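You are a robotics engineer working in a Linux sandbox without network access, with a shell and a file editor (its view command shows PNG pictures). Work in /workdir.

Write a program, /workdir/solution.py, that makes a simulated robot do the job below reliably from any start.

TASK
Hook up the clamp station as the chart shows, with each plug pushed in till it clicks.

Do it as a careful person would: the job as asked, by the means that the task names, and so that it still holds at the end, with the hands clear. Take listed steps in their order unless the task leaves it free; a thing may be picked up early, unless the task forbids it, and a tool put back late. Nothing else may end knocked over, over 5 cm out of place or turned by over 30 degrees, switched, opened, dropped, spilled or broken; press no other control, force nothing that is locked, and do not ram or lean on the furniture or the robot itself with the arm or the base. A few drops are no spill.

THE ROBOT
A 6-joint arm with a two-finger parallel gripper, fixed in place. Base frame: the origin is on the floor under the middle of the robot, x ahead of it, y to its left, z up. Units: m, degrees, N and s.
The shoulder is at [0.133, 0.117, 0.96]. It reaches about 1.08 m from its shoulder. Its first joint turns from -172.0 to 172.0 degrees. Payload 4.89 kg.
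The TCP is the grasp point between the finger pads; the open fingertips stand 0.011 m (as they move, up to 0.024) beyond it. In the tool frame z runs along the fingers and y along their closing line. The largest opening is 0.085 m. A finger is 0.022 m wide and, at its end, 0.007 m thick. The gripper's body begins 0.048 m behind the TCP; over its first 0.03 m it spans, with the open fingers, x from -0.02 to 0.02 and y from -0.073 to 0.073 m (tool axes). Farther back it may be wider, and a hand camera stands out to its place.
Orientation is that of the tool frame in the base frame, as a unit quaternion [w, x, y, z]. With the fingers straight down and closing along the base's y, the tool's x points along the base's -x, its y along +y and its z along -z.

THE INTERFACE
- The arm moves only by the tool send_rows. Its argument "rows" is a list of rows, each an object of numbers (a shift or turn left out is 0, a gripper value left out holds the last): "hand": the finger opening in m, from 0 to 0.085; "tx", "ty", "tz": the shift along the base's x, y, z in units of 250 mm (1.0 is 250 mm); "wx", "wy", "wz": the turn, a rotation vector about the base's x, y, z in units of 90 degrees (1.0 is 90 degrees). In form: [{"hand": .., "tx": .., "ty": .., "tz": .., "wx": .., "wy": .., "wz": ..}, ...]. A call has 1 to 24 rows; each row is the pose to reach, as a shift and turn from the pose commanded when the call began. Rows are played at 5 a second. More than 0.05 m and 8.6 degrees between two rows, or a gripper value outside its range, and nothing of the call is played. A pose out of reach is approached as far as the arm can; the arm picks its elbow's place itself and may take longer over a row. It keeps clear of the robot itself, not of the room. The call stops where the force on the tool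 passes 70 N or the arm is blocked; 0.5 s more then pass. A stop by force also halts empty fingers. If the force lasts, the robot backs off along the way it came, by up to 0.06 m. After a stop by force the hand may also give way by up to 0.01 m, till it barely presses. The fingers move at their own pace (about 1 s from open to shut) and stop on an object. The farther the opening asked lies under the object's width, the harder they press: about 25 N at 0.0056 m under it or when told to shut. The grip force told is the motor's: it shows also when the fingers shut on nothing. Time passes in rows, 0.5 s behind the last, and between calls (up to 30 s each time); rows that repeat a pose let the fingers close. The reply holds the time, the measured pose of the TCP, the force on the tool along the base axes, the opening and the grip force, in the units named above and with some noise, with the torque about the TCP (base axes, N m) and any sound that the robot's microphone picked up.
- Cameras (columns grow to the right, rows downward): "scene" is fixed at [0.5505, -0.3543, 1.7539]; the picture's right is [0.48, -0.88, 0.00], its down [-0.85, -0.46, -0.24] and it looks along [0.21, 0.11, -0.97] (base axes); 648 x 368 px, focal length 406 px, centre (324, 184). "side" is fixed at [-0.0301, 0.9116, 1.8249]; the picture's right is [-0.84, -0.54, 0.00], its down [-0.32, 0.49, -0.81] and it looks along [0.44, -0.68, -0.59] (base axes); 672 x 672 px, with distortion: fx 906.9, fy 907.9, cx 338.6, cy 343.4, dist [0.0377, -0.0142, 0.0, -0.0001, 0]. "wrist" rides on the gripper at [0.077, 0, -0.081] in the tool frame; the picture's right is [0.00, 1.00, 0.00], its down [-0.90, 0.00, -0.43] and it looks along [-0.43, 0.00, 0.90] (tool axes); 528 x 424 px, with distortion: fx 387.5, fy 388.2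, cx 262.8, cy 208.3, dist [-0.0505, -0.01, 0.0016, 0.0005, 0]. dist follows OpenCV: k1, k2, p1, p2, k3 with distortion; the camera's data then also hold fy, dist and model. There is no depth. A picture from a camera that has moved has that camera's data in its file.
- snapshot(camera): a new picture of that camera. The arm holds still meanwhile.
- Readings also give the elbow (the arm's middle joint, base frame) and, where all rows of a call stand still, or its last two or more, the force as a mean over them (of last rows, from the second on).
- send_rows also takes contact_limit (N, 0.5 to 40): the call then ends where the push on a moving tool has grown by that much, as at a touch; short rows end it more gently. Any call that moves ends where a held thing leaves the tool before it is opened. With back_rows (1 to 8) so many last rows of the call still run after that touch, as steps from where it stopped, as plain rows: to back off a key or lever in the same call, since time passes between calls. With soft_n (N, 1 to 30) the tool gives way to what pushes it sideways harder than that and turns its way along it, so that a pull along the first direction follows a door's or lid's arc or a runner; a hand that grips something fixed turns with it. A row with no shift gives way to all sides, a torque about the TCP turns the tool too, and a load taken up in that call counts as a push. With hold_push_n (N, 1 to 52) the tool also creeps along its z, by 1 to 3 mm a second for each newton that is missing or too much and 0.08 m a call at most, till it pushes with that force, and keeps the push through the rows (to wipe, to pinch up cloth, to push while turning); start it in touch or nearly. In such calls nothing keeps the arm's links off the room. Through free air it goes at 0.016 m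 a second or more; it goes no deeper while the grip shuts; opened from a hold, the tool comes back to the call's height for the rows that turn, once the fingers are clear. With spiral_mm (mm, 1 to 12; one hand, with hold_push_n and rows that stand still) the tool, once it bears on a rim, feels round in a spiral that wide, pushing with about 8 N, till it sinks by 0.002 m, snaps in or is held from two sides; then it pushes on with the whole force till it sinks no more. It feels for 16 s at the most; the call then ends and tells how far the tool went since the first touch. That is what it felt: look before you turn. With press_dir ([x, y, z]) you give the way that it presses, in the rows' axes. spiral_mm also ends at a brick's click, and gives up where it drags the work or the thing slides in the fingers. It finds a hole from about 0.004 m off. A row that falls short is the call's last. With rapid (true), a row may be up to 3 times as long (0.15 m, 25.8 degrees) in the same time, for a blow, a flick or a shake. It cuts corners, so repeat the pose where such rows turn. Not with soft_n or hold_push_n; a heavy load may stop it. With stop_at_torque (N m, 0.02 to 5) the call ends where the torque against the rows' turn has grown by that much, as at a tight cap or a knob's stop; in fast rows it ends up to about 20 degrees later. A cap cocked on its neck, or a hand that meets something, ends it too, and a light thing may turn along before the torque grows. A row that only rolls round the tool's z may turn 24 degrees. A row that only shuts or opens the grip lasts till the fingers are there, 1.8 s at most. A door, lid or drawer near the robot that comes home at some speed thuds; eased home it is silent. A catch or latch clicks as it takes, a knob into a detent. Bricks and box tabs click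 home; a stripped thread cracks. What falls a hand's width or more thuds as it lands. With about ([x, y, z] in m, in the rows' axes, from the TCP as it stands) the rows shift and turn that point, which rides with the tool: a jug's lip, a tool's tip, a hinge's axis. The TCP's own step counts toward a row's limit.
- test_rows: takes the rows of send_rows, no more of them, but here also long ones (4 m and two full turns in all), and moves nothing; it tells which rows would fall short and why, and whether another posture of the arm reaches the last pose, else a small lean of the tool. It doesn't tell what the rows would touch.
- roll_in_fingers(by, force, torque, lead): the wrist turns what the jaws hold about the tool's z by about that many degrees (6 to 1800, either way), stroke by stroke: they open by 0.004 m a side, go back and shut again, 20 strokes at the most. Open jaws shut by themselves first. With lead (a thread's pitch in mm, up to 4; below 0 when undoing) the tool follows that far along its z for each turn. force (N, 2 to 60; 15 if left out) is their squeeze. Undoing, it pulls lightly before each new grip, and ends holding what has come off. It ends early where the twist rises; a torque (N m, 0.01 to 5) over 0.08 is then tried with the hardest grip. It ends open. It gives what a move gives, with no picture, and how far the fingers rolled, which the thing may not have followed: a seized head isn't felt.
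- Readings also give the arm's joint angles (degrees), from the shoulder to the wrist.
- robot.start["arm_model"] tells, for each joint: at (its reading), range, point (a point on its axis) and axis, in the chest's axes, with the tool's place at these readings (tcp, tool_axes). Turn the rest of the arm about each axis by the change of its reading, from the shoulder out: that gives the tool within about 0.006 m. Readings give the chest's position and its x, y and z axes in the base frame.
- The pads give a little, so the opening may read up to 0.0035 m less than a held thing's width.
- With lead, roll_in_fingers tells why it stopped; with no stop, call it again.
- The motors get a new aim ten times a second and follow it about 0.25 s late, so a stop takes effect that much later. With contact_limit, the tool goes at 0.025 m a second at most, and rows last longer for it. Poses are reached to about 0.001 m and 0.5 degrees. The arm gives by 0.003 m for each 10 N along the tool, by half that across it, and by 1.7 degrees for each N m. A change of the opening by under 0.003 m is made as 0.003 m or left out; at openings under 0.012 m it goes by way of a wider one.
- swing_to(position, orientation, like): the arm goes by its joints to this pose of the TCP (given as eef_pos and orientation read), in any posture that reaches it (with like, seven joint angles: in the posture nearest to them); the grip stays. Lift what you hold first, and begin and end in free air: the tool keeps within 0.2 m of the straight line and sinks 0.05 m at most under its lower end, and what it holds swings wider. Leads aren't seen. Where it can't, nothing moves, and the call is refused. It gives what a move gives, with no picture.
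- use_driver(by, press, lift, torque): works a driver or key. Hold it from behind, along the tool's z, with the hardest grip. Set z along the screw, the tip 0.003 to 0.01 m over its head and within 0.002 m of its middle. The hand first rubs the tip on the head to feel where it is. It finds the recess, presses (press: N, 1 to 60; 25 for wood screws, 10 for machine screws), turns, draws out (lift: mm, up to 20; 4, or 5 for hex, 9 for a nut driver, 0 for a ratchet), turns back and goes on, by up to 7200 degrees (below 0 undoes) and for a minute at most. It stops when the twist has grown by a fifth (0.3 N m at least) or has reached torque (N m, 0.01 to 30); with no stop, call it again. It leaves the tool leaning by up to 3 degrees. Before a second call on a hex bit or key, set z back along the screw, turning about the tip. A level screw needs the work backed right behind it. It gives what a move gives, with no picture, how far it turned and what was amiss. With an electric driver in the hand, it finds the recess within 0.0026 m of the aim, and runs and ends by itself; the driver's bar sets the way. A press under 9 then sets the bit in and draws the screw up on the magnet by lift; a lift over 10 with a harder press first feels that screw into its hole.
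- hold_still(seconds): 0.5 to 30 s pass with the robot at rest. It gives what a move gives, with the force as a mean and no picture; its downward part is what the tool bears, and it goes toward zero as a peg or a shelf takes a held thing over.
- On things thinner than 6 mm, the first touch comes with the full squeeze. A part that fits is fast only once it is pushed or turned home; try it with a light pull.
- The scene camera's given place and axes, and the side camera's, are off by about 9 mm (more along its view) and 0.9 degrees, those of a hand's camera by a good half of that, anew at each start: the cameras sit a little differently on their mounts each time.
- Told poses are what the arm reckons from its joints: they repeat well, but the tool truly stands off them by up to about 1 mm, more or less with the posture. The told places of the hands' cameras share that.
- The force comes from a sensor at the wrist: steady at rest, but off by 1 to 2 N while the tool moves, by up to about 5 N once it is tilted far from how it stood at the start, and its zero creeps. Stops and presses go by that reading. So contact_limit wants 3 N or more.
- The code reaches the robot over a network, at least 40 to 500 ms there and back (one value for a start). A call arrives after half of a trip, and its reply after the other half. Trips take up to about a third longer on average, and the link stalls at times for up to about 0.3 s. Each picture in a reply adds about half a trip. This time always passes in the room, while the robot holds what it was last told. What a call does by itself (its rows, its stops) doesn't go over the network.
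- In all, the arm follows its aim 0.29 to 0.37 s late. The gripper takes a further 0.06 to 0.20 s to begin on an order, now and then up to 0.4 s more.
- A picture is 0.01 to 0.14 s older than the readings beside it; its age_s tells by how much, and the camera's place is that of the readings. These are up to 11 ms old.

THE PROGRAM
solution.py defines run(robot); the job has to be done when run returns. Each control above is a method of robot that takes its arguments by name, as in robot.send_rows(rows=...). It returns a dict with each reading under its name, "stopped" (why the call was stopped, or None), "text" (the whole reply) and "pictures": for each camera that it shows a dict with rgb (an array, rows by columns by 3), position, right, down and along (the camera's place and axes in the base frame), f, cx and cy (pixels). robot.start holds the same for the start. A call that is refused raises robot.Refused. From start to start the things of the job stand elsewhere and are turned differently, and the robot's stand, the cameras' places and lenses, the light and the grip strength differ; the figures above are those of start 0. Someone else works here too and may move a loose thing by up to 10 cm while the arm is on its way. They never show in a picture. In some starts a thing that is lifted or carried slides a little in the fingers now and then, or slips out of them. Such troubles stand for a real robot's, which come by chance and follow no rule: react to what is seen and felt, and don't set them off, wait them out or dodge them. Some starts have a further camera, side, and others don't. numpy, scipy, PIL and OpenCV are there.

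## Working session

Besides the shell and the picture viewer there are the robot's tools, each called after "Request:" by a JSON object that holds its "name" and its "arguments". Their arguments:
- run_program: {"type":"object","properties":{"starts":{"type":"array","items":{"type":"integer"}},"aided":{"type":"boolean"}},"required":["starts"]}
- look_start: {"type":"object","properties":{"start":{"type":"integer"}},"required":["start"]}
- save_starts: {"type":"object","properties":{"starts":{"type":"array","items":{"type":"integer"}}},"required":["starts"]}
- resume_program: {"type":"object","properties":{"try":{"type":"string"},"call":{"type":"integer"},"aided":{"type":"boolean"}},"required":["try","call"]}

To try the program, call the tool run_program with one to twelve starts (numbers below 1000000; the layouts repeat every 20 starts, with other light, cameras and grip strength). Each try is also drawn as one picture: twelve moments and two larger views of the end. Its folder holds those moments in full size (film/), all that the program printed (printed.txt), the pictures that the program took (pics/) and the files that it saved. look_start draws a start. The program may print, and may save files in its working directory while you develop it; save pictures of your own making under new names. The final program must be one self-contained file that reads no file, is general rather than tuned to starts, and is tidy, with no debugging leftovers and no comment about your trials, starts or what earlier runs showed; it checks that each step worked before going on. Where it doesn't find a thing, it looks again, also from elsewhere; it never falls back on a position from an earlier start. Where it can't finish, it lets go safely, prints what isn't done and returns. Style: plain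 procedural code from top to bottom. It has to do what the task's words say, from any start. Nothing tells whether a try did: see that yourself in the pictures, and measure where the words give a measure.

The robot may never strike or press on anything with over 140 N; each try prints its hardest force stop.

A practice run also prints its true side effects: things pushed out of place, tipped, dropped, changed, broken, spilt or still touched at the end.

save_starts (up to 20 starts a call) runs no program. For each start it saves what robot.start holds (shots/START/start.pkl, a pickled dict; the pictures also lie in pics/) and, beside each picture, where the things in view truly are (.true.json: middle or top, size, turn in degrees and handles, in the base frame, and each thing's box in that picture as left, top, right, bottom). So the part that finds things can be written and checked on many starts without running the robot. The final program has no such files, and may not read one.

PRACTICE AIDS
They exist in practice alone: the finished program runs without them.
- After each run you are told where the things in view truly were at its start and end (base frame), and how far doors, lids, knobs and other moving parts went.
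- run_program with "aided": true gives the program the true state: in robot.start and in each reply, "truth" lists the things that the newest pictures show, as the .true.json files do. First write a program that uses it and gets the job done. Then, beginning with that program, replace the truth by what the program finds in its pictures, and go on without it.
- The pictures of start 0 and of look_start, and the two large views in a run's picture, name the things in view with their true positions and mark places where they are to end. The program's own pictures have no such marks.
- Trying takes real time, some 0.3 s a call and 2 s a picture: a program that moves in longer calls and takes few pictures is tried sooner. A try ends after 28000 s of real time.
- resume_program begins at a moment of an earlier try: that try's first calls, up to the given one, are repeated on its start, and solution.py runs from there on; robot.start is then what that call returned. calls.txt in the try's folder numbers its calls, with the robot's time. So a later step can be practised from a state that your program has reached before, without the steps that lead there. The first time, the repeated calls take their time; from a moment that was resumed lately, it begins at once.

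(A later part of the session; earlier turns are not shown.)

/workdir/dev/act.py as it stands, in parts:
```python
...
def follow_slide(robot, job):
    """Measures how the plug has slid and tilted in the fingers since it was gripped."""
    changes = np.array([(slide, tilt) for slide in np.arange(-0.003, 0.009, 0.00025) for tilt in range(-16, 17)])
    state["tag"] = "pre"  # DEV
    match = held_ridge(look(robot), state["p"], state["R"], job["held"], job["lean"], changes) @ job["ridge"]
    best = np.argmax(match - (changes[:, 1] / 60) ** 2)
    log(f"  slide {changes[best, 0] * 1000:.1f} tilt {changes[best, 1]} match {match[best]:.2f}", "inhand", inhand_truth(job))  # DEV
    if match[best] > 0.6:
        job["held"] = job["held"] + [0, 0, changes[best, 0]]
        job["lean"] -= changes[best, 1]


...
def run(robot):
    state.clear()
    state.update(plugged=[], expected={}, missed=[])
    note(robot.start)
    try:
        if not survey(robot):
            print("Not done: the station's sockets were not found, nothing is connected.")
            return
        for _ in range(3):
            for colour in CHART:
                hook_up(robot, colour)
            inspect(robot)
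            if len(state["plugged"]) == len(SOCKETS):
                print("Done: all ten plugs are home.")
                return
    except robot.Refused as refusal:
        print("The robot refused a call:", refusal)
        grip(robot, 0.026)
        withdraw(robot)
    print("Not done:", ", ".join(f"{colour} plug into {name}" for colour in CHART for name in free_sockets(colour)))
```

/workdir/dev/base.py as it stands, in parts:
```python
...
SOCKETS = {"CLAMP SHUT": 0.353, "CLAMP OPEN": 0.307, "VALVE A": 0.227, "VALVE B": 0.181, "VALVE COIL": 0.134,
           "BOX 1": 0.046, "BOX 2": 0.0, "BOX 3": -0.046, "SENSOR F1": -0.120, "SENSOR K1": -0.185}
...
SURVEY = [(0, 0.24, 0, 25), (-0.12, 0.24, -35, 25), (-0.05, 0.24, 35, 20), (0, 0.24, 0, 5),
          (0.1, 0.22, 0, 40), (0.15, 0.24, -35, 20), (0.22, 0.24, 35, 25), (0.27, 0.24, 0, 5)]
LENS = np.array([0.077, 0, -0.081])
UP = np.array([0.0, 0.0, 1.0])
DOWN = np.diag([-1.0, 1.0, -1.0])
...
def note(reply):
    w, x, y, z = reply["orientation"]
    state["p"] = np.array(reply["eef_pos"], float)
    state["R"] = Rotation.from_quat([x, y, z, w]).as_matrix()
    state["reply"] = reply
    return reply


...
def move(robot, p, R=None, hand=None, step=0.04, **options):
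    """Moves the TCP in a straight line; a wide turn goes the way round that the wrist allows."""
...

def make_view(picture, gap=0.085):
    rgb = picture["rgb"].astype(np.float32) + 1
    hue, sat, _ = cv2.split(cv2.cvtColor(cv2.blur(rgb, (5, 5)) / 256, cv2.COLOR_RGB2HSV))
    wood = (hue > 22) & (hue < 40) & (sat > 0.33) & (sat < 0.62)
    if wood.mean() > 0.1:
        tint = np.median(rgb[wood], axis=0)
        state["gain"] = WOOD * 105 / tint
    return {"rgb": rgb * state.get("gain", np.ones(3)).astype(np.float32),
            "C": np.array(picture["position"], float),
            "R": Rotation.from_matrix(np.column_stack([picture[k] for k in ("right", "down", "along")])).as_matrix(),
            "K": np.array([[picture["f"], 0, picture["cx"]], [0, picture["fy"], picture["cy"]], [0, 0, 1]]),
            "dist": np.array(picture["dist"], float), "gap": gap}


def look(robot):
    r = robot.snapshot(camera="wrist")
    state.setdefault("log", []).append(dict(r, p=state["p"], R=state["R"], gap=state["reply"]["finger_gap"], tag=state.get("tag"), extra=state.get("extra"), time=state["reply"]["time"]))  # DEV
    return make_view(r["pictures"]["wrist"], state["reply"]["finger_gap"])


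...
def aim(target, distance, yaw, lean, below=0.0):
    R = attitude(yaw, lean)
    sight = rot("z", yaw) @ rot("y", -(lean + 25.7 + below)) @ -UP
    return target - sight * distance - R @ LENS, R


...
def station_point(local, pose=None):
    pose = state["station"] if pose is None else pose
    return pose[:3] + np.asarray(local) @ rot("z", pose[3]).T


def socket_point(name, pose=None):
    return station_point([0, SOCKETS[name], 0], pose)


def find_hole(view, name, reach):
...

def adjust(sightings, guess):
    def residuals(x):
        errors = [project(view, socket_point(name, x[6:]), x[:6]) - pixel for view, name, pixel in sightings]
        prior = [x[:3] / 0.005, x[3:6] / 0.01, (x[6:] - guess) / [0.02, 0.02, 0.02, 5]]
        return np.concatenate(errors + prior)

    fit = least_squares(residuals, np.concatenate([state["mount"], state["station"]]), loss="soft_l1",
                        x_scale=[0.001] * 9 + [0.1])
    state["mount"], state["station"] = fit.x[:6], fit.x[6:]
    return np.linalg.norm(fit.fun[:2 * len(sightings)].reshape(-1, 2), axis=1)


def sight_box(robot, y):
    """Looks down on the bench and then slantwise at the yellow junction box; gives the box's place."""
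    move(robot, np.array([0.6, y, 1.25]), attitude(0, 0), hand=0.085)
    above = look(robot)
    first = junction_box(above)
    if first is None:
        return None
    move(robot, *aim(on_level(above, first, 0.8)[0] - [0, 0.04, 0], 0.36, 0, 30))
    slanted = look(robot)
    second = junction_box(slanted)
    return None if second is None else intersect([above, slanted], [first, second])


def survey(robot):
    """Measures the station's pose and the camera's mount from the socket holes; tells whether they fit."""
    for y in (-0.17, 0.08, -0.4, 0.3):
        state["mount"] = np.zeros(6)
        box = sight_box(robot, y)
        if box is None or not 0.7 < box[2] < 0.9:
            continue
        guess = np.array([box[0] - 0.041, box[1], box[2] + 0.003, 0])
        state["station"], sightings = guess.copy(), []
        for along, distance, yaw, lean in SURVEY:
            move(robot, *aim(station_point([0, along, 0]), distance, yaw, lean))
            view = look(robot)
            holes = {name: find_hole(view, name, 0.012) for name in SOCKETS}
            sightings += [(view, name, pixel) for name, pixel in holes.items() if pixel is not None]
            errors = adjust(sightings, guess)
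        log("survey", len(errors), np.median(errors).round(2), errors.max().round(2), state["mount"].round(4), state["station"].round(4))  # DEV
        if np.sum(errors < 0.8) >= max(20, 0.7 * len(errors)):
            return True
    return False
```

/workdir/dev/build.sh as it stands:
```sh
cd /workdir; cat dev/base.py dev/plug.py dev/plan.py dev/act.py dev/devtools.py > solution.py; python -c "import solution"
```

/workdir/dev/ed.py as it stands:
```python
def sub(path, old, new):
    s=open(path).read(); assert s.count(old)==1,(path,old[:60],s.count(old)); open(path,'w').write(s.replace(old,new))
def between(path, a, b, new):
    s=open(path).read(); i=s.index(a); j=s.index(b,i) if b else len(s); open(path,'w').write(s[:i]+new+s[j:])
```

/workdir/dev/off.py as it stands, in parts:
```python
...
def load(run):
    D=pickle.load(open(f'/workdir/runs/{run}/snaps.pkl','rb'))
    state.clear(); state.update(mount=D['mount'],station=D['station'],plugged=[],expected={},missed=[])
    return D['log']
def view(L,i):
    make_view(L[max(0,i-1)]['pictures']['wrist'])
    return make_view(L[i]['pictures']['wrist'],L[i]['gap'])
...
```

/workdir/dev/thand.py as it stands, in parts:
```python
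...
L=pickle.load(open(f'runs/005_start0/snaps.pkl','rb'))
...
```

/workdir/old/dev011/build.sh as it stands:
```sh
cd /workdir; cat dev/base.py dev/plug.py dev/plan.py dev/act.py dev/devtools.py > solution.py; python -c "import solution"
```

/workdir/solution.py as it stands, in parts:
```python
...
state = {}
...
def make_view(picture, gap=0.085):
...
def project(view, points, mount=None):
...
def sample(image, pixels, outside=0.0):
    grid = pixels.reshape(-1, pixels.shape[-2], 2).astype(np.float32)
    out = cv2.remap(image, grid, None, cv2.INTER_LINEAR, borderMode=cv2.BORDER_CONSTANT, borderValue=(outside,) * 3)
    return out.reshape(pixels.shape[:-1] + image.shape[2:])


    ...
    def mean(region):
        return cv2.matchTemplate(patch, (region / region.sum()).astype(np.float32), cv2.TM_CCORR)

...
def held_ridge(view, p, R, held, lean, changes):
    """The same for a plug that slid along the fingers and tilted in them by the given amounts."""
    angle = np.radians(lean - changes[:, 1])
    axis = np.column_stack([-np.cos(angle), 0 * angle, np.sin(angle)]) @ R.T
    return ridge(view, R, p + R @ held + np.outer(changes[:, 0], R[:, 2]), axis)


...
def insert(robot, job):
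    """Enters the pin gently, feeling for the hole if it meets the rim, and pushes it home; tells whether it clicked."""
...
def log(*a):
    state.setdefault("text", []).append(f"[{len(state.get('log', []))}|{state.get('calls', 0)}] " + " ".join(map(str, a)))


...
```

View /workdir/v/a.png

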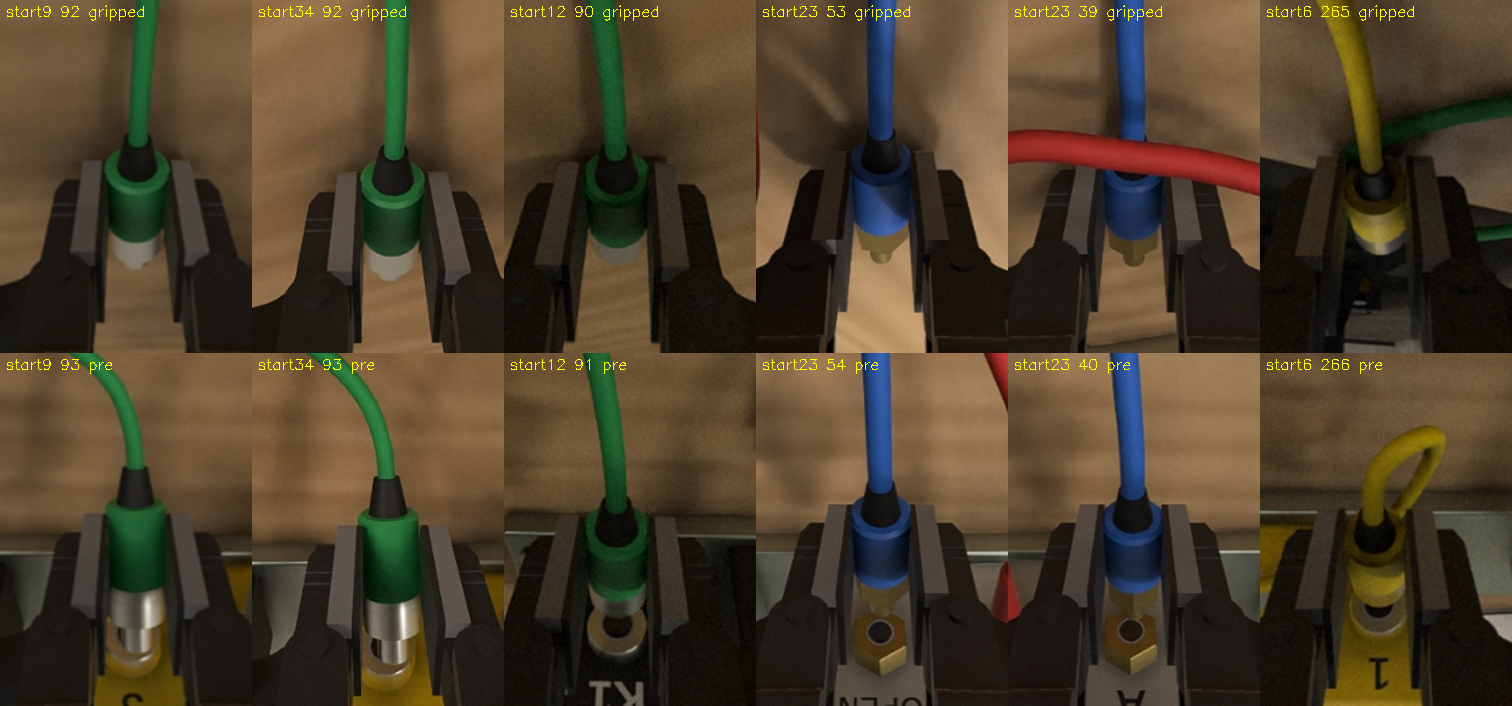

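```bash
cd /workdir; cat dev/thand.py | head -30; cat > dev/t5.py <<'EOF'
import sys,pickle,glob,numpy as np
sys.path.insert(0,'/workdir')
import solution as S
from solution import *
changes = np.array([(slide, tilt) for slide in np.arange(-0.004, 0.009, 0.00025) for tilt in range(-30, 41)])
old=(abs(changes[:,1])<=16)&(changes[:,0]>-0.00301)
for run in sorted(glob.glob('/workdir/runs/01[23]_*')):
    D=pickle.load(open(run+'/snaps.pkl','rb')); L=D['log']; state.update(mount=D['mount'],station=D['station'])
    for i,r in enumerate(L):
        if r['tag']!='pre' or 'job' not in r: continue
        job=r['job']; g=L[i-1]
        for k in range(i-6,i+1): v=make_view(L[k]['pictures']['wrist'],L[k]['gap'])
        m=held_ridge(v,r['p'],r['R'],job['held'],job['lean'],changes)@job['ridge']
        a=np.argmax(np.where(old,m-(changes[:,1]/60)**2,-9)); b=np.argmax(m-np.minimum((changes[:,1]/60)**2,0.1))
        if a!=b or m[a]<0.7: print(run[14:],i,'old',(changes[a]*[1000,1]).round(1),m[a].round(2),'new',(changes[b]*[1000,1]).round(1),m[b].round(2))
EOF
python dev/t5.py
```

```text
import sys,pickle,time
exec(open('dev/base.py').read()+open('dev/plug.py').read())
np.set_printoptions(suppress=True,precision=1,linewidth=200)
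L=pickle.load(open(f'runs/005_start0/snaps.pkl','rb'))
state['mount']=np.array([-0.0039,0.0014,0.0029,0.0112,0.0003,-0.001]); state['station']=np.array([0.8355,-0.2742,0.793,0.0071])
V=[make_view(r['pictures']['wrist'],r['gap']) for r in L]
ims=[]
for i in [13,14,15,16,17,23,24,25,26,34,35]:
    v=V[i]; r=L[i]; colour='blue' if i<30 else 'red'
    colour_maps(v)['seen'][:]=1
    R=r['R']; yaw=np.degrees(np.arctan2(-R[0,1],R[1,1])); c=r['p']+R[:,2]*0.0197
    pose,q=fit_edges([v],colour,np.r_[c,yaw,0],[0.003,0.003,0.003,3,10])
    t=min([t for t in r['truth'] if t['name']==colour+' plug'],key=lambda t:np.linalg.norm(t['centre']-c))
    tc=np.array(t['centre'])-direction(t['yaw']+90,0)*0.0075
    print(i,round(q,2),round(plug_score([v],colour,pose[None,:3],direction(*pose[3:])[None])[0],2),'fit-nominal',(pose[:3]-c)*1000,np.r_[pose[3]-yaw,pose[4]],'truth-nominal',(tc-c)*1000,t['tilt'])
    if i in (14,25,35):
        im=cv2.resize(np.clip(v['rgb'],0,255).astype(np.uint8)[220:380,215:345,::-1],None,fx=4,fy=4,interpolation=cv2.INTER_CUBIC)
        for view,local,normal,place,trust in state['fit'][0]:
            for a,b in zip(place,on_plug(view,pose[:3],direction(*pose[3:]),local)):
                cv2.circle(im,tuple(((a-[215,220]+.5)*4).astype(int)),3,(0,255,0),1); cv2.circle(im,tuple(((b-[215,220]+.5)*4).astype(int)),1,(255,255,255),-1)
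        ims.append(im)
cv2.imwrite('v/a.png',np.hstack(ims))
012_start10 116 old [ 1.8 -1. ] 0.68 new [ 1.8 -1. ] 0.68
012_start11 53 old [0.3 0. ] 0.67 new [0.3 0. ] 0.67
012_start12 91 old [ 2.8 -5. ] 0.48 new [ 2.8 -5. ] 0.48
012_start12 105 old [ 1. -1.] 0.69 new [ 1. -1.] 0.69
012_start19 101 old [ 1. -4.] 0.68 new [ 1. -4.] 0.68
012_start6 266 old [ 1. -2.] 0.58 new [ 1. -2.] 0.58
012_start9 93 old [2. 5.] 0.41 new [ 1.8 31. ] 0.72
013_start21 93 old [0. 1.] 0.66 new [0. 1.] 0.66
013_start23 40 old [  5.3 -14. ] 0.57 new [  5.3 -14. ] 0.57
013_start23 54 old [1. 1.] 0.45 new [ -3.2 -27. ] 0.67
013_start34 93 old [2.3 6. ] 0.38 new [ 2.8 26. ] 0.65
013_start34 123 old [0. 0.] 0.7 new [0. 0.] 0.7
013_start36 98 old [-0.7 -1. ] 0.66 new [-0.7 -1. ] 0.66
```

```bash
cd /workdir; cat > dev/t6.py <<'EOF'
import sys,pickle,glob,re,numpy as np
sys.path.insert(0,'/workdir')
import solution as S
from solution import *
np.set_printoptions(suppress=True,precision=1,linewidth=200)
def lateral(view,p,R,job):
    ang=np.radians(job['lean']); axis=R@np.array([-np.cos(ang),0,np.sin(ang)])
    c=p+R@job['held']
    t=np.arange(-0.016,0.01601,0.0001)
    pts=c+np.array([-0.006,-0.002,0.002,0.006])[:,None,None]*axis+t[None,:,None]*R[:,1]
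    prof=sample(np.log(view['rgb']+12),project(view,pts)).mean(0)
    g=np.linalg.norm(prof[4:]-prof[:-4],axis=1); g=np.sqrt(g); g-=g.mean()
    cc=np.convolve(g,g); n=len(g)-1
    k=np.argmax(cc[n-60:n+61])-60
    return k*0.05
for run in sorted(glob.glob('/workdir/runs/01[23]_*')):
    D=pickle.load(open(run+'/snaps.pkl','rb')); L=D['log']; state.update(mount=D['mount'],station=D['station'])
    lat=[]
    for i,r in enumerate(L):
        if r['tag']!='gripped' or 'job' not in r: continue
        v=make_view(r['pictures']['wrist'],r['gap'])
        lat.append(lateral(v,r['p'],r['R'],r['job'])+r['job']['held'][1]*1000)
    T=open(run+'/log.txt').read()
    went=np.array([eval(m) for m in re.findall(r'SPIRAL.*the too=(\[.*?\])',T)]).reshape(-1,3)*1000
    fy=np.array([eval(m) for m in re.findall(r'push26.* F(\[.*?\]).*snap',T)]).reshape(-1,3)
    print(run[14:].ljust(12),'lat %.2f sd %.2f'%(np.median(lat),np.std(lat)),'nsp',len(went),'y',went[:,1],'z',went[:,2],'Fy %.1f Fz %.1f'%tuple(np.median(fy,axis=0)[1:]))
EOF
python dev/t6.py
```

```text
012_start10  lat 1.35 sd 0.41 nsp 3 y [ 0. -1. -1.] z [ 0.7 -1.4  0.4] Fy -0.6 Fz 1.9
012_start11  lat -0.32 sd 0.31 nsp 4 y [0.1 0.1 0.  0. ] z [1.7 1.9 2.3 2.5] Fy 0.3 Fz 0.7
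012_start12  lat 0.62 sd 0.25 nsp 3 y [-0.4 -1.4 -1. ] z [ 1.5 -0.6  0.7] Fy -0.1 Fz 2.2
012_start19  lat -0.80 sd 0.17 nsp 7 y [0.3 0.7 0.9 0.8 1.4 1.4 0.9] z [ 1.   1.4  1.6 -1.9 -1.5 -1.6  2. ] Fy 0.4 Fz -0.1
012_start4   lat 1.25 sd 0.28 nsp 3 y [-0.4 -0.3 -0.7] z [-0.9  2.5  0.5] Fy -0.9 Fz 0.7
012_start6   lat -0.45 sd 0.34 nsp 4 y [ 0.  -0.2 -1.8  0.7] z [-0.6 -0.1  4.9 -0.4] Fy 1.2 Fz 0.6
012_start8   lat 0.10 sd 0.31 nsp 3 y [ 0.  -3.7 -0.8] z [ 1.8  1.7 -0.2] Fy 0.3 Fz 1.8
012_start9   lat 1.40 sd 0.22 nsp 6 y [-1.2 -1.1  0.  -1.4 -1.1 -0.7] z [-0.4  1.4  1.1  0.6  0.2  1.5] Fy -2.5 Fz 0.0
013_start20  lat 0.70 sd 0.33 nsp 1 y [0.1] z [-0.2] Fy -0.2 Fz -0.1
013_start21  lat 0.28 sd 0.29 nsp 2 y [ 0.2 -0.3] z [-3.9 -2.4] Fy -0.6 Fz 0.9
013_start22  lat 0.20 sd 0.15 nsp 1 y [-0.1] z [-0.8] Fy -1.1 Fz 1.7
013_start23  lat 0.35 sd 0.19 nsp 1 y [6.4] z [0.] Fy -0.9 Fz 2.4
013_start25  lat -0.35 sd 0.38 nsp 3 y [0.2 0.9 1.2] z [0.7 1.3 0.8] Fy 3.0 Fz 0.3
013_start27  lat 0.60 sd 0.25 nsp 1 y [-0.2] z [0.9] Fy -0.7 Fz -0.6
013_start33  lat 1.00 sd 0.64 nsp 4 y [0.3 0.2 0.4 0.1] z [ 4.6 -0.5 -0.8  1.1] Fy 1.2 Fz 2.7
013_start34  lat 1.28 sd 0.44 nsp 3 y [-0.5 -0.6 -0.6] z [-1.1 -5.  -1. ] Fy -1.2 Fz 2.1
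013_start35  lat -0.40 sd 0.39 nsp 5 y [ 0.3  0.3  0.4 -0.3 -0.1] z [-0.8 -1.5  0.4  4.4 -1.8] Fy -0.1 Fz 0.8
013_start36  lat 0.10 sd 0.38 nsp 3 y [ 0.5  0.3 -0.1] z [-0.7  0.7  2.5] Fy 0.4 Fz -0.8
013_start37  lat 0.40 sd 0.66 nsp 8 y [-1.9 -1.5 -3.1 -0.2 -0.1  0.  -2.1 -1.5] z [-1.2  0.6  1.6 -0.1  1.   2.7  2.3  0.3] Fy -2.4 Fz 2.2
013_start38  lat 2.00 sd 1.45 nsp 7 y [-0.6 -2.5  0.5 -0.9 -1.2 -1.4 -0.3] z [-1.  -0.4  0.4 -0.6  2.2  0.7  1.4] Fy -2.1 Fz 3.7
```

```bash
cd /workdir; cat > dev/t6.py <<'EOF'
import sys,pickle,glob,re,numpy as np
sys.path.insert(0,'/workdir')
import solution as S
from solution import *
np.set_printoptions(suppress=True,precision=1,linewidth=200)
def lateral(view,p,R):
    across=np.arange(-0.024,0.02401,0.0001)
    local=np.stack(np.broadcast_arrays(0.011,across,np.arange(0.0,0.0221,0.002)[:,None]),axis=-1)
    prof=sample(np.log(cv2.GaussianBlur(view['rgb'],(0,0),0.8)+12),project(view,p+local@R.T))
    g=np.linalg.norm(prof[:,4:]-prof[:,:-4],axis=2); g=np.sqrt(g); g-=g.mean(axis=1,keepdims=True)
    cc=sum(np.convolve(x,x) for x in g); n=g.shape[1]-1
    k=np.argmax(cc[n-60:n+61])-60
    return k*0.05
for run in sorted(glob.glob('/workdir/runs/01[23]_*')):
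    D=pickle.load(open(run+'/snaps.pkl','rb')); L=D['log']; state.update(mount=D['mount'],station=D['station'])
    lat={'gripped':[],'pre':[],'hover':[]}
    for i,r in enumerate(L):
        if r['tag'] not in lat: continue
        v=make_view(r['pictures']['wrist'],r['gap'])
        lat[r['tag']].append(lateral(v,r['p'],r['R']))
    T=open(run+'/log.txt').read()
    went=np.array([eval(m) for m in re.findall(r'SPIRAL.*the too=(\[.*?\])',T)]).reshape(-1,3)*1000
    fy=np.array([eval(m) for m in re.findall(r'push26.* F(\[.*?\]).*snap',T)]).reshape(-1,3)
    print(run[14:].ljust(12),*['%s %5.2f sd %.2f'%(k,np.median(x),np.std(x)) for k,x in lat.items()],'nsp',len(went),'y %.1f'%np.median(went[:,1]),'Fy %.1f'%np.median(fy[:,1]))
EOF
python dev/t6.py
```

```text
012_start10  gripped  0.90 sd 0.24 pre  0.93 sd 0.24 hover  1.00 sd 0.31 nsp 3 y -1.0 Fy -0.6
012_start11  gripped -0.30 sd 0.30 pre -0.03 sd 0.14 hover -0.23 sd 0.28 nsp 4 y 0.1 Fy 0.3
012_start12  gripped  1.00 sd 0.17 pre  1.18 sd 0.14 hover  1.00 sd 0.19 nsp 3 y -1.0 Fy -0.1
012_start19  gripped -1.15 sd 0.21 pre -1.18 sd 0.17 hover -1.33 sd 0.29 nsp 7 y 0.9 Fy 0.4
012_start4   gripped  1.50 sd 0.26 pre  1.40 sd 0.22 hover  1.40 sd 0.26 nsp 3 y -0.4 Fy -0.9
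012_start6   gripped -0.30 sd 0.26 pre -0.35 sd 0.11 hover -0.10 sd 0.27 nsp 4 y -0.1 Fy 1.2
012_start8   gripped  0.45 sd 0.29 pre  0.40 sd 0.12 hover  0.40 sd 0.31 nsp 3 y -0.8 Fy 0.3
012_start9   gripped  1.05 sd 0.25 pre  1.20 sd 0.14 hover  1.05 sd 0.22 nsp 6 y -1.1 Fy -2.5
013_start20  gripped  0.15 sd 0.28 pre  0.20 sd 0.24 hover  0.15 sd 0.31 nsp 1 y 0.1 Fy -0.2
013_start21  gripped  0.38 sd 0.29 pre  0.28 sd 0.15 hover  0.20 sd 0.21 nsp 2 y -0.0 Fy -0.6
013_start22  gripped  0.40 sd 0.16 pre  0.35 sd 0.21 hover  0.35 sd 0.22 nsp 1 y -0.1 Fy -1.1
013_start23  gripped  0.40 sd 0.18 pre  0.70 sd 0.16 hover  0.30 sd 0.25 nsp 1 y 6.4 Fy -0.9
013_start25  gripped -0.98 sd 0.21 pre -1.05 sd 0.17 hover -0.98 sd 0.19 nsp 3 y 0.9 Fy 3.0
013_start27  gripped  0.43 sd 0.28 pre  0.60 sd 0.11 hover  0.40 sd 0.24 nsp 1 y -0.2 Fy -0.7
013_start33  gripped -0.10 sd 0.23 pre -0.23 sd 0.14 hover -0.15 sd 0.23 nsp 4 y 0.2 Fy 1.2
013_start34  gripped  0.70 sd 0.25 pre  0.75 sd 0.19 hover  0.65 sd 0.86 nsp 3 y -0.6 Fy -1.2
013_start35  gripped  0.00 sd 0.33 pre -0.05 sd 0.19 hover  0.00 sd 0.35 nsp 5 y 0.3 Fy -0.1
013_start36  gripped -0.33 sd 0.20 pre -0.47 sd 0.09 hover -0.48 sd 0.26 nsp 3 y 0.3 Fy 0.4
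013_start37  gripped  2.45 sd 0.15 pre  2.40 sd 0.09 hover  2.40 sd 0.17 nsp 8 y -1.5 Fy -2.4
013_start38  gripped  1.40 sd 0.14 pre  1.62 sd 0.17 hover  1.65 sd 0.19 nsp 7 y -0.9 Fy -2.1
```

```bash
cd /workdir; PYTHONPATH=dev python - <<'EOF'
from ed import *
sub('dev/base.py','''def make_view(picture, gap=0.085):
''','''def make_view(picture, gap=0.085):
''')
sub('dev/base.py','''"dist": np.array(picture["dist"], float), "gap": gap}''','''"dist": np.array(picture["dist"], float), "gap": gap, "tcp": state["p"], "tool": state["R"]}''')
between('dev/base.py','def adjust(','def sight_box(','''def find_fingers(view):
    """Gives the picture column about which the finger pads mirror each other."""
    across, along = np.arange(-240, 241) * 0.0001, np.arange(-5, 6)[:, None] * 0.002
    pixels = project(view, view["tcp"] + (PADS + np.stack(np.broadcast_arrays(0, across, along), axis=-1)) @ view["tool"].T)
    profile = sample(np.log(cv2.GaussianBlur(view["rgb"], (0, 0), 0.8) + 12), pixels)
    edges = np.sqrt(np.linalg.norm(profile[:, 4:] - profile[:, :-4], axis=2))
    match = sum(np.convolve(line, line, "same") for line in edges - edges.mean(axis=1, keepdims=True))
    shift = (np.argmax(match[158:319]) - 80) * 0.00005
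    return project(view, view["tcp"] + view["tool"] @ (PADS + [0, shift, 0]))[0]


def adjust(sightings, fingers, guess):
    """Fits the camera's mount and the station's pose to what was sighted; gives each hole's error in pixels."""
    def residuals(x):
        holes = [project(view, socket_point(name, x[6:]), x[:6]) - pixel for view, name, pixel in sightings]
        pads = [3 * (project(view, view["tcp"] + view["tool"] @ PADS, x[:6])[:1] - column) for view, column in fingers]
        prior = [x[:3] / 0.005, x[3:6] / 0.01, (x[6:] - guess) / [0.02, 0.02, 0.02, 5]]
        return np.concatenate(holes + pads + prior)

    fit = least_squares(residuals, np.concatenate([state["mount"], state["station"]]), loss="soft_l1",
                        x_scale=[0.001] * 9 + [0.1])
    state["mount"], state["station"] = fit.x[:6], fit.x[6:]
    return np.linalg.norm(fit.fun[:2 * len(sightings)].reshape(-1, 2), axis=1)


''')
sub('dev/base.py','UP = np.array','PADS = np.array([0.011, 0, 0.011])\nUP = np.array')
EOF
cat dev/ed.py; grep -n "def sight_box" dev/base.py; sh dev/build.sh
cat > dev/t7.py <<'EOF'
import sys,pickle,glob,re,numpy as np
sys.path.insert(0,'/workdir')
from solution import *
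np.set_printoptions(suppress=True,precision=1,linewidth=200)
for run in sorted(glob.glob('/workdir/runs/01[23]_*')):
    D=pickle.load(open(run+'/snaps.pkl','rb')); L=D['log']; state.update(mount=D['mount'],station=D['station'])
    def V(r): state.update(p=r['p'],R=r['R']); return make_view(r['pictures']['wrist'],r['gap'])
    views=[V(r) for r in L[:10]][2:]
    S=[(v,n,px) for v in views for n in SOCKETS for px in [find_hole(v,n,0.004)] if px is not None]
    g=D['station'].copy(); e0=adjust(S,[],g); m0,s0=state['mount'].copy(),state['station'].copy()
    F=[(v,find_fingers(v)) for v in [V(r) for r in L if r['tag']=='hover'][:8]]
    e1=adjust(S,F,g)
    print(run[14:].ljust(12),'e %.2f %.2f -> %.2f %.2f'%(np.median(e0),np.mean(e0<0.8),np.median(e1),np.mean(e1<0.8)),'dm',(state['mount']-m0)*1000,'ds',(state['station']-s0)*[1000,1000,1000,17],'y',round((s0[1]*1000+275+25)%50-25,1),round((state['station'][1]*1000+275+25)%50-25,1))
EOF
python dev/t7.py
```

```text
def sub(path, old, new):
    s=open(path).read(); assert s.count(old)==1,(path,old[:60],s.count(old)); open(path,'w').write(s.replace(old,new))
def between(path, a, b, new):
    s=open(path).read(); i=s.index(a); j=s.index(b,i) if b else len(s); open(path,'w').write(s[:i]+new+s[j:])
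231:def sight_box(robot, y):
012_start10  e 0.17 1.00 -> 0.31 0.95 dm [-1.5 -0.1  0.  -0.1  4.8  0.6] ds [-0.  -0.3 -0.   0.1] y 0.6 0.4
012_start11  e 0.42 0.82 -> 0.48 0.79 dm [ 0.4  0.  -0.  -0.2 -1.1 -0.2] ds [ 0.   0.1  0.1 -0. ] y -0.1 -0.0
012_start12  e 0.31 1.00 -> 0.37 0.92 dm [-1.5  0.1 -0.1  0.4  4.7  0.7] ds [-0.  -0.3  0.   0.1] y 2.0 1.7
012_start19  e 0.25 1.00 -> 0.47 1.00 dm [ 1.8  0.  -0.2 -0.5 -5.7 -0.9] ds [ 0.   0.4  0.2 -0.1] y -1.4 -1.1
012_start4   e 0.22 1.00 -> 0.39 0.95 dm [-1.9  0.1 -0.   0.5  5.9  1. ] ds [-0.  -0.4 -0.   0.1] y 1.0 0.6
012_start6   e 0.24 1.00 -> 0.25 1.00 dm [ 0.2  0.  -0.1 -0.  -0.7 -0.1] ds [ 0.   0.   0.1 -0. ] y -0.2 -0.2
012_start8   e 0.25 1.00 -> 0.34 1.00 dm [-0.6  0.1 -0.1  0.2  1.9  0.3] ds [-0.  -0.1  0.1  0. ] y 0.1 -0.0
012_start9   e 0.21 1.00 -> 0.34 0.97 dm [-1.6  0.2 -0.   0.8  4.7  0.6] ds [-0.  -0.4 -0.   0.1] y 1.0 0.6
013_start20  e 0.16 1.00 -> 0.17 1.00 dm [-0.1  0.1 -0.1  0.1  0.4  0.1] ds [ 0.  -0.   0.1 -0. ] y 0.6 0.5
013_start21  e 0.25 1.00 -> 0.23 1.00 dm [-0.3  0.  -0.   0.1  1.   0.1] ds [-0.  -0.1  0.   0. ] y 0.4 0.3
013_start22  e 0.19 1.00 -> 0.19 1.00 dm [-0.5  0.1 -0.   0.2  1.6  0.3] ds [-0.  -0.1  0.   0. ] y 1.1 0.9
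013_start23  e 0.28 1.00 -> 0.30 1.00 dm [-0.4  0.1 -0.1  0.2  1.3  0.2] ds [ 0.  -0.1  0.   0. ] y 0.8 0.7
013_start25  e 0.22 1.00 -> 0.33 1.00 dm [ 1.3  0.1 -0.1 -0.2 -4.3 -0.6] ds [ 0.   0.3  0.1 -0.1] y -1.1 -0.9
013_start27  e 0.22 1.00 -> 0.23 1.00 dm [-0.5  0.  -0.   0.1  1.4  0.2] ds [-0.  -0.1  0.   0. ] y 0.4 0.3
013_start33  e 0.20 1.00 -> 0.21 1.00 dm [ 0.2  0.  -0.  -0.1 -0.8 -0.1] ds [-0.  0.  0. -0.] y -0.8 -0.7
013_start34  e 0.18 1.00 -> 0.21 1.00 dm [-1.1 -0.   0.   0.1  3.3  0.4] ds [-0.  -0.2 -0.   0. ] y 0.6 0.4
013_start35  e 0.17 1.00 -> 0.17 1.00 dm [-0.   0.  -0.1  0.   0.   0. ] ds [ 0.  -0.   0.1 -0. ] y -0.7 -0.7
013_start36  e 0.28 1.00 -> 0.31 1.00 dm [ 0.5  0.  -0.1 -0.1 -1.7 -0.2] ds [ 0.   0.1  0.1 -0.1] y -1.1 -1.0
013_start37  e 0.28 1.00 -> 0.76 0.54 dm [-3.5  0.7 -0.2  2.7 10.7  1.5] ds [-0.1 -0.7  0.2 -0.1] y 1.6 0.9
013_start38  e 0.22 0.97 -> 0.49 0.93 dm [-2.4  0.1  0.1  0.6  7.1  0.8] ds [ 0.  -0.5 -0.1  0.3] y 1.5 1.0
```

```bash
cd /workdir; PYTHONPATH=dev python - <<'EOF'
from ed import *
between('dev/base.py','def find_fingers(','def sight_box(','''def finger_offset(view):
    """How far along the closing line the finger pads are seen to stand from the told TCP."""
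    across, along = np.arange(-240, 241) * 0.0001, np.arange(12)[:, None] * 0.002
    pads = view["tcp"] + np.stack(np.broadcast_arrays(0.011, across, along), axis=-1) @ view["tool"].T
    profile = sample(np.log(cv2.GaussianBlur(view["rgb"], (0, 0), 0.8) + 12), project(view, pads))
    edges = np.sqrt(np.linalg.norm(profile[:, 4:] - profile[:, :-4], axis=2))
    symmetry = sum(np.convolve(line, line, "same") for line in edges - edges.mean(axis=1, keepdims=True))
    return (np.argmax(symmetry[168:309]) - 70) * 0.00005


def adjust(sightings, guess):
    """Fits the camera's mount and the station's pose to the sighted holes; gives each one's error in pixels."""
    def residuals(x):
        errors = [project(view, socket_point(name, x[6:]), x[:6]) - pixel for view, name, pixel in sightings]
        prior = [x[:3] / 0.005, x[3:6] / 0.01, (x[6:] - guess) / [0.02, 0.02, 0.02, 5]]
        return np.concatenate(errors + prior)

    fit = least_squares(residuals, np.concatenate([state["mount"], state["station"]]), loss="soft_l1",
                        x_scale=[0.001] * 9 + [0.1])
    state["mount"], state["station"] = fit.x[:6], fit.x[6:]
    return np.linalg.norm(fit.fun[:2 * len(sightings)].reshape(-1, 2), axis=1)


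''')
sub('dev/base.py','PADS = np.array([0.011, 0, 0.011])\n','')
sub('dev/base.py','''    state["p"] = np.array(reply["eef_pos"], float)
    state["R"] = Rotation.from_quat([x, y, z, w]).as_matrix()
''','''    state["R"] = Rotation.from_quat([x, y, z, w]).as_matrix()
    state["p"] = reply["eef_pos"] + state["R"][:, 1] * state["offset"]
''')
sub('dev/base.py','''        state["station"], sightings = guess.copy(), []
        for along, distance, yaw, lean in SURVEY:
            move(robot, *aim(station_point([0, along, 0]), distance, yaw, lean))
            view = look(robot)
            holes = {name: find_hole(view, name, 0.012) for name in SOCKETS}
            sightings += [(view, name, pixel) for name, pixel in holes.items() if pixel is not None]
''','''        state["station"], views, sightings = guess.copy(), [], []
        for along, distance, yaw, lean in SURVEY:
            move(robot, *aim(station_point([0, along, 0]), distance, yaw, lean), hand=0.025)
            views.append(look(robot))
            holes = {name: find_hole(views[-1], name, 0.012) for name in SOCKETS}
            sightings += [(views[-1], name, pixel) for name, pixel in holes.items() if pixel is not None]
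''')
sub('dev/base.py','''0.7 * len(errors)):
            return True''','''0.7 * len(errors)):
            state["offset"] = np.median([finger_offset(view) for view in views])
            log("offset", np.round([finger_offset(view) * 1000 for view in views], 2))  # DEV
            return True''')
sub('dev/act.py','state.update(plugged=[], expected={}, missed=[])','state.update(offset=0.0, plugged=[], expected={}, missed=[])')
sub('dev/act.py','for tilt in range(-16, 17)])','for tilt in range(-16, 35)])')
sub('dev/act.py','best = np.argmax(match - (changes[:, 1] / 60) ** 2)','best = np.argmax(match - np.minimum((changes[:, 1] / 60) ** 2, 0.12))')
EOF
sh dev/build.sh; cat > dev/t7.py <<'EOF'
import sys,pickle,glob,re,numpy as np
sys.path.insert(0,'/workdir')
from solution import *
for run in ['013_start37','013_start25','013_start35']:
    D=pickle.load(open('runs/'+run+'/snaps.pkl','rb')); L=D['log']; state.update(mount=D['mount'],station=D['station'])
    def V(r): state.update(p=r['p'],R=r['R']); return make_view(r['pictures']['wrist'],r['gap'])
    print(run,np.round([finger_offset(V(r))*1000 for r in L if r['tag']=='hover'],2))
EOF
python dev/t7.py
```

```text
013_start37 [2.55 2.3  2.5  2.4  2.25 2.1  2.6  2.4  2.6  2.3  2.5  2.4  2.75]
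013_start25 [-0.95 -1.05 -0.9  -1.   -0.9  -0.45 -1.15 -0.95 -1.2  -1.  ]
013_start35 [ 0.25  0.    0.05  0.25  0.   -0.55  0.   -0.85  0.05  0.2  -0.65 -0.3
 -0.45]
```

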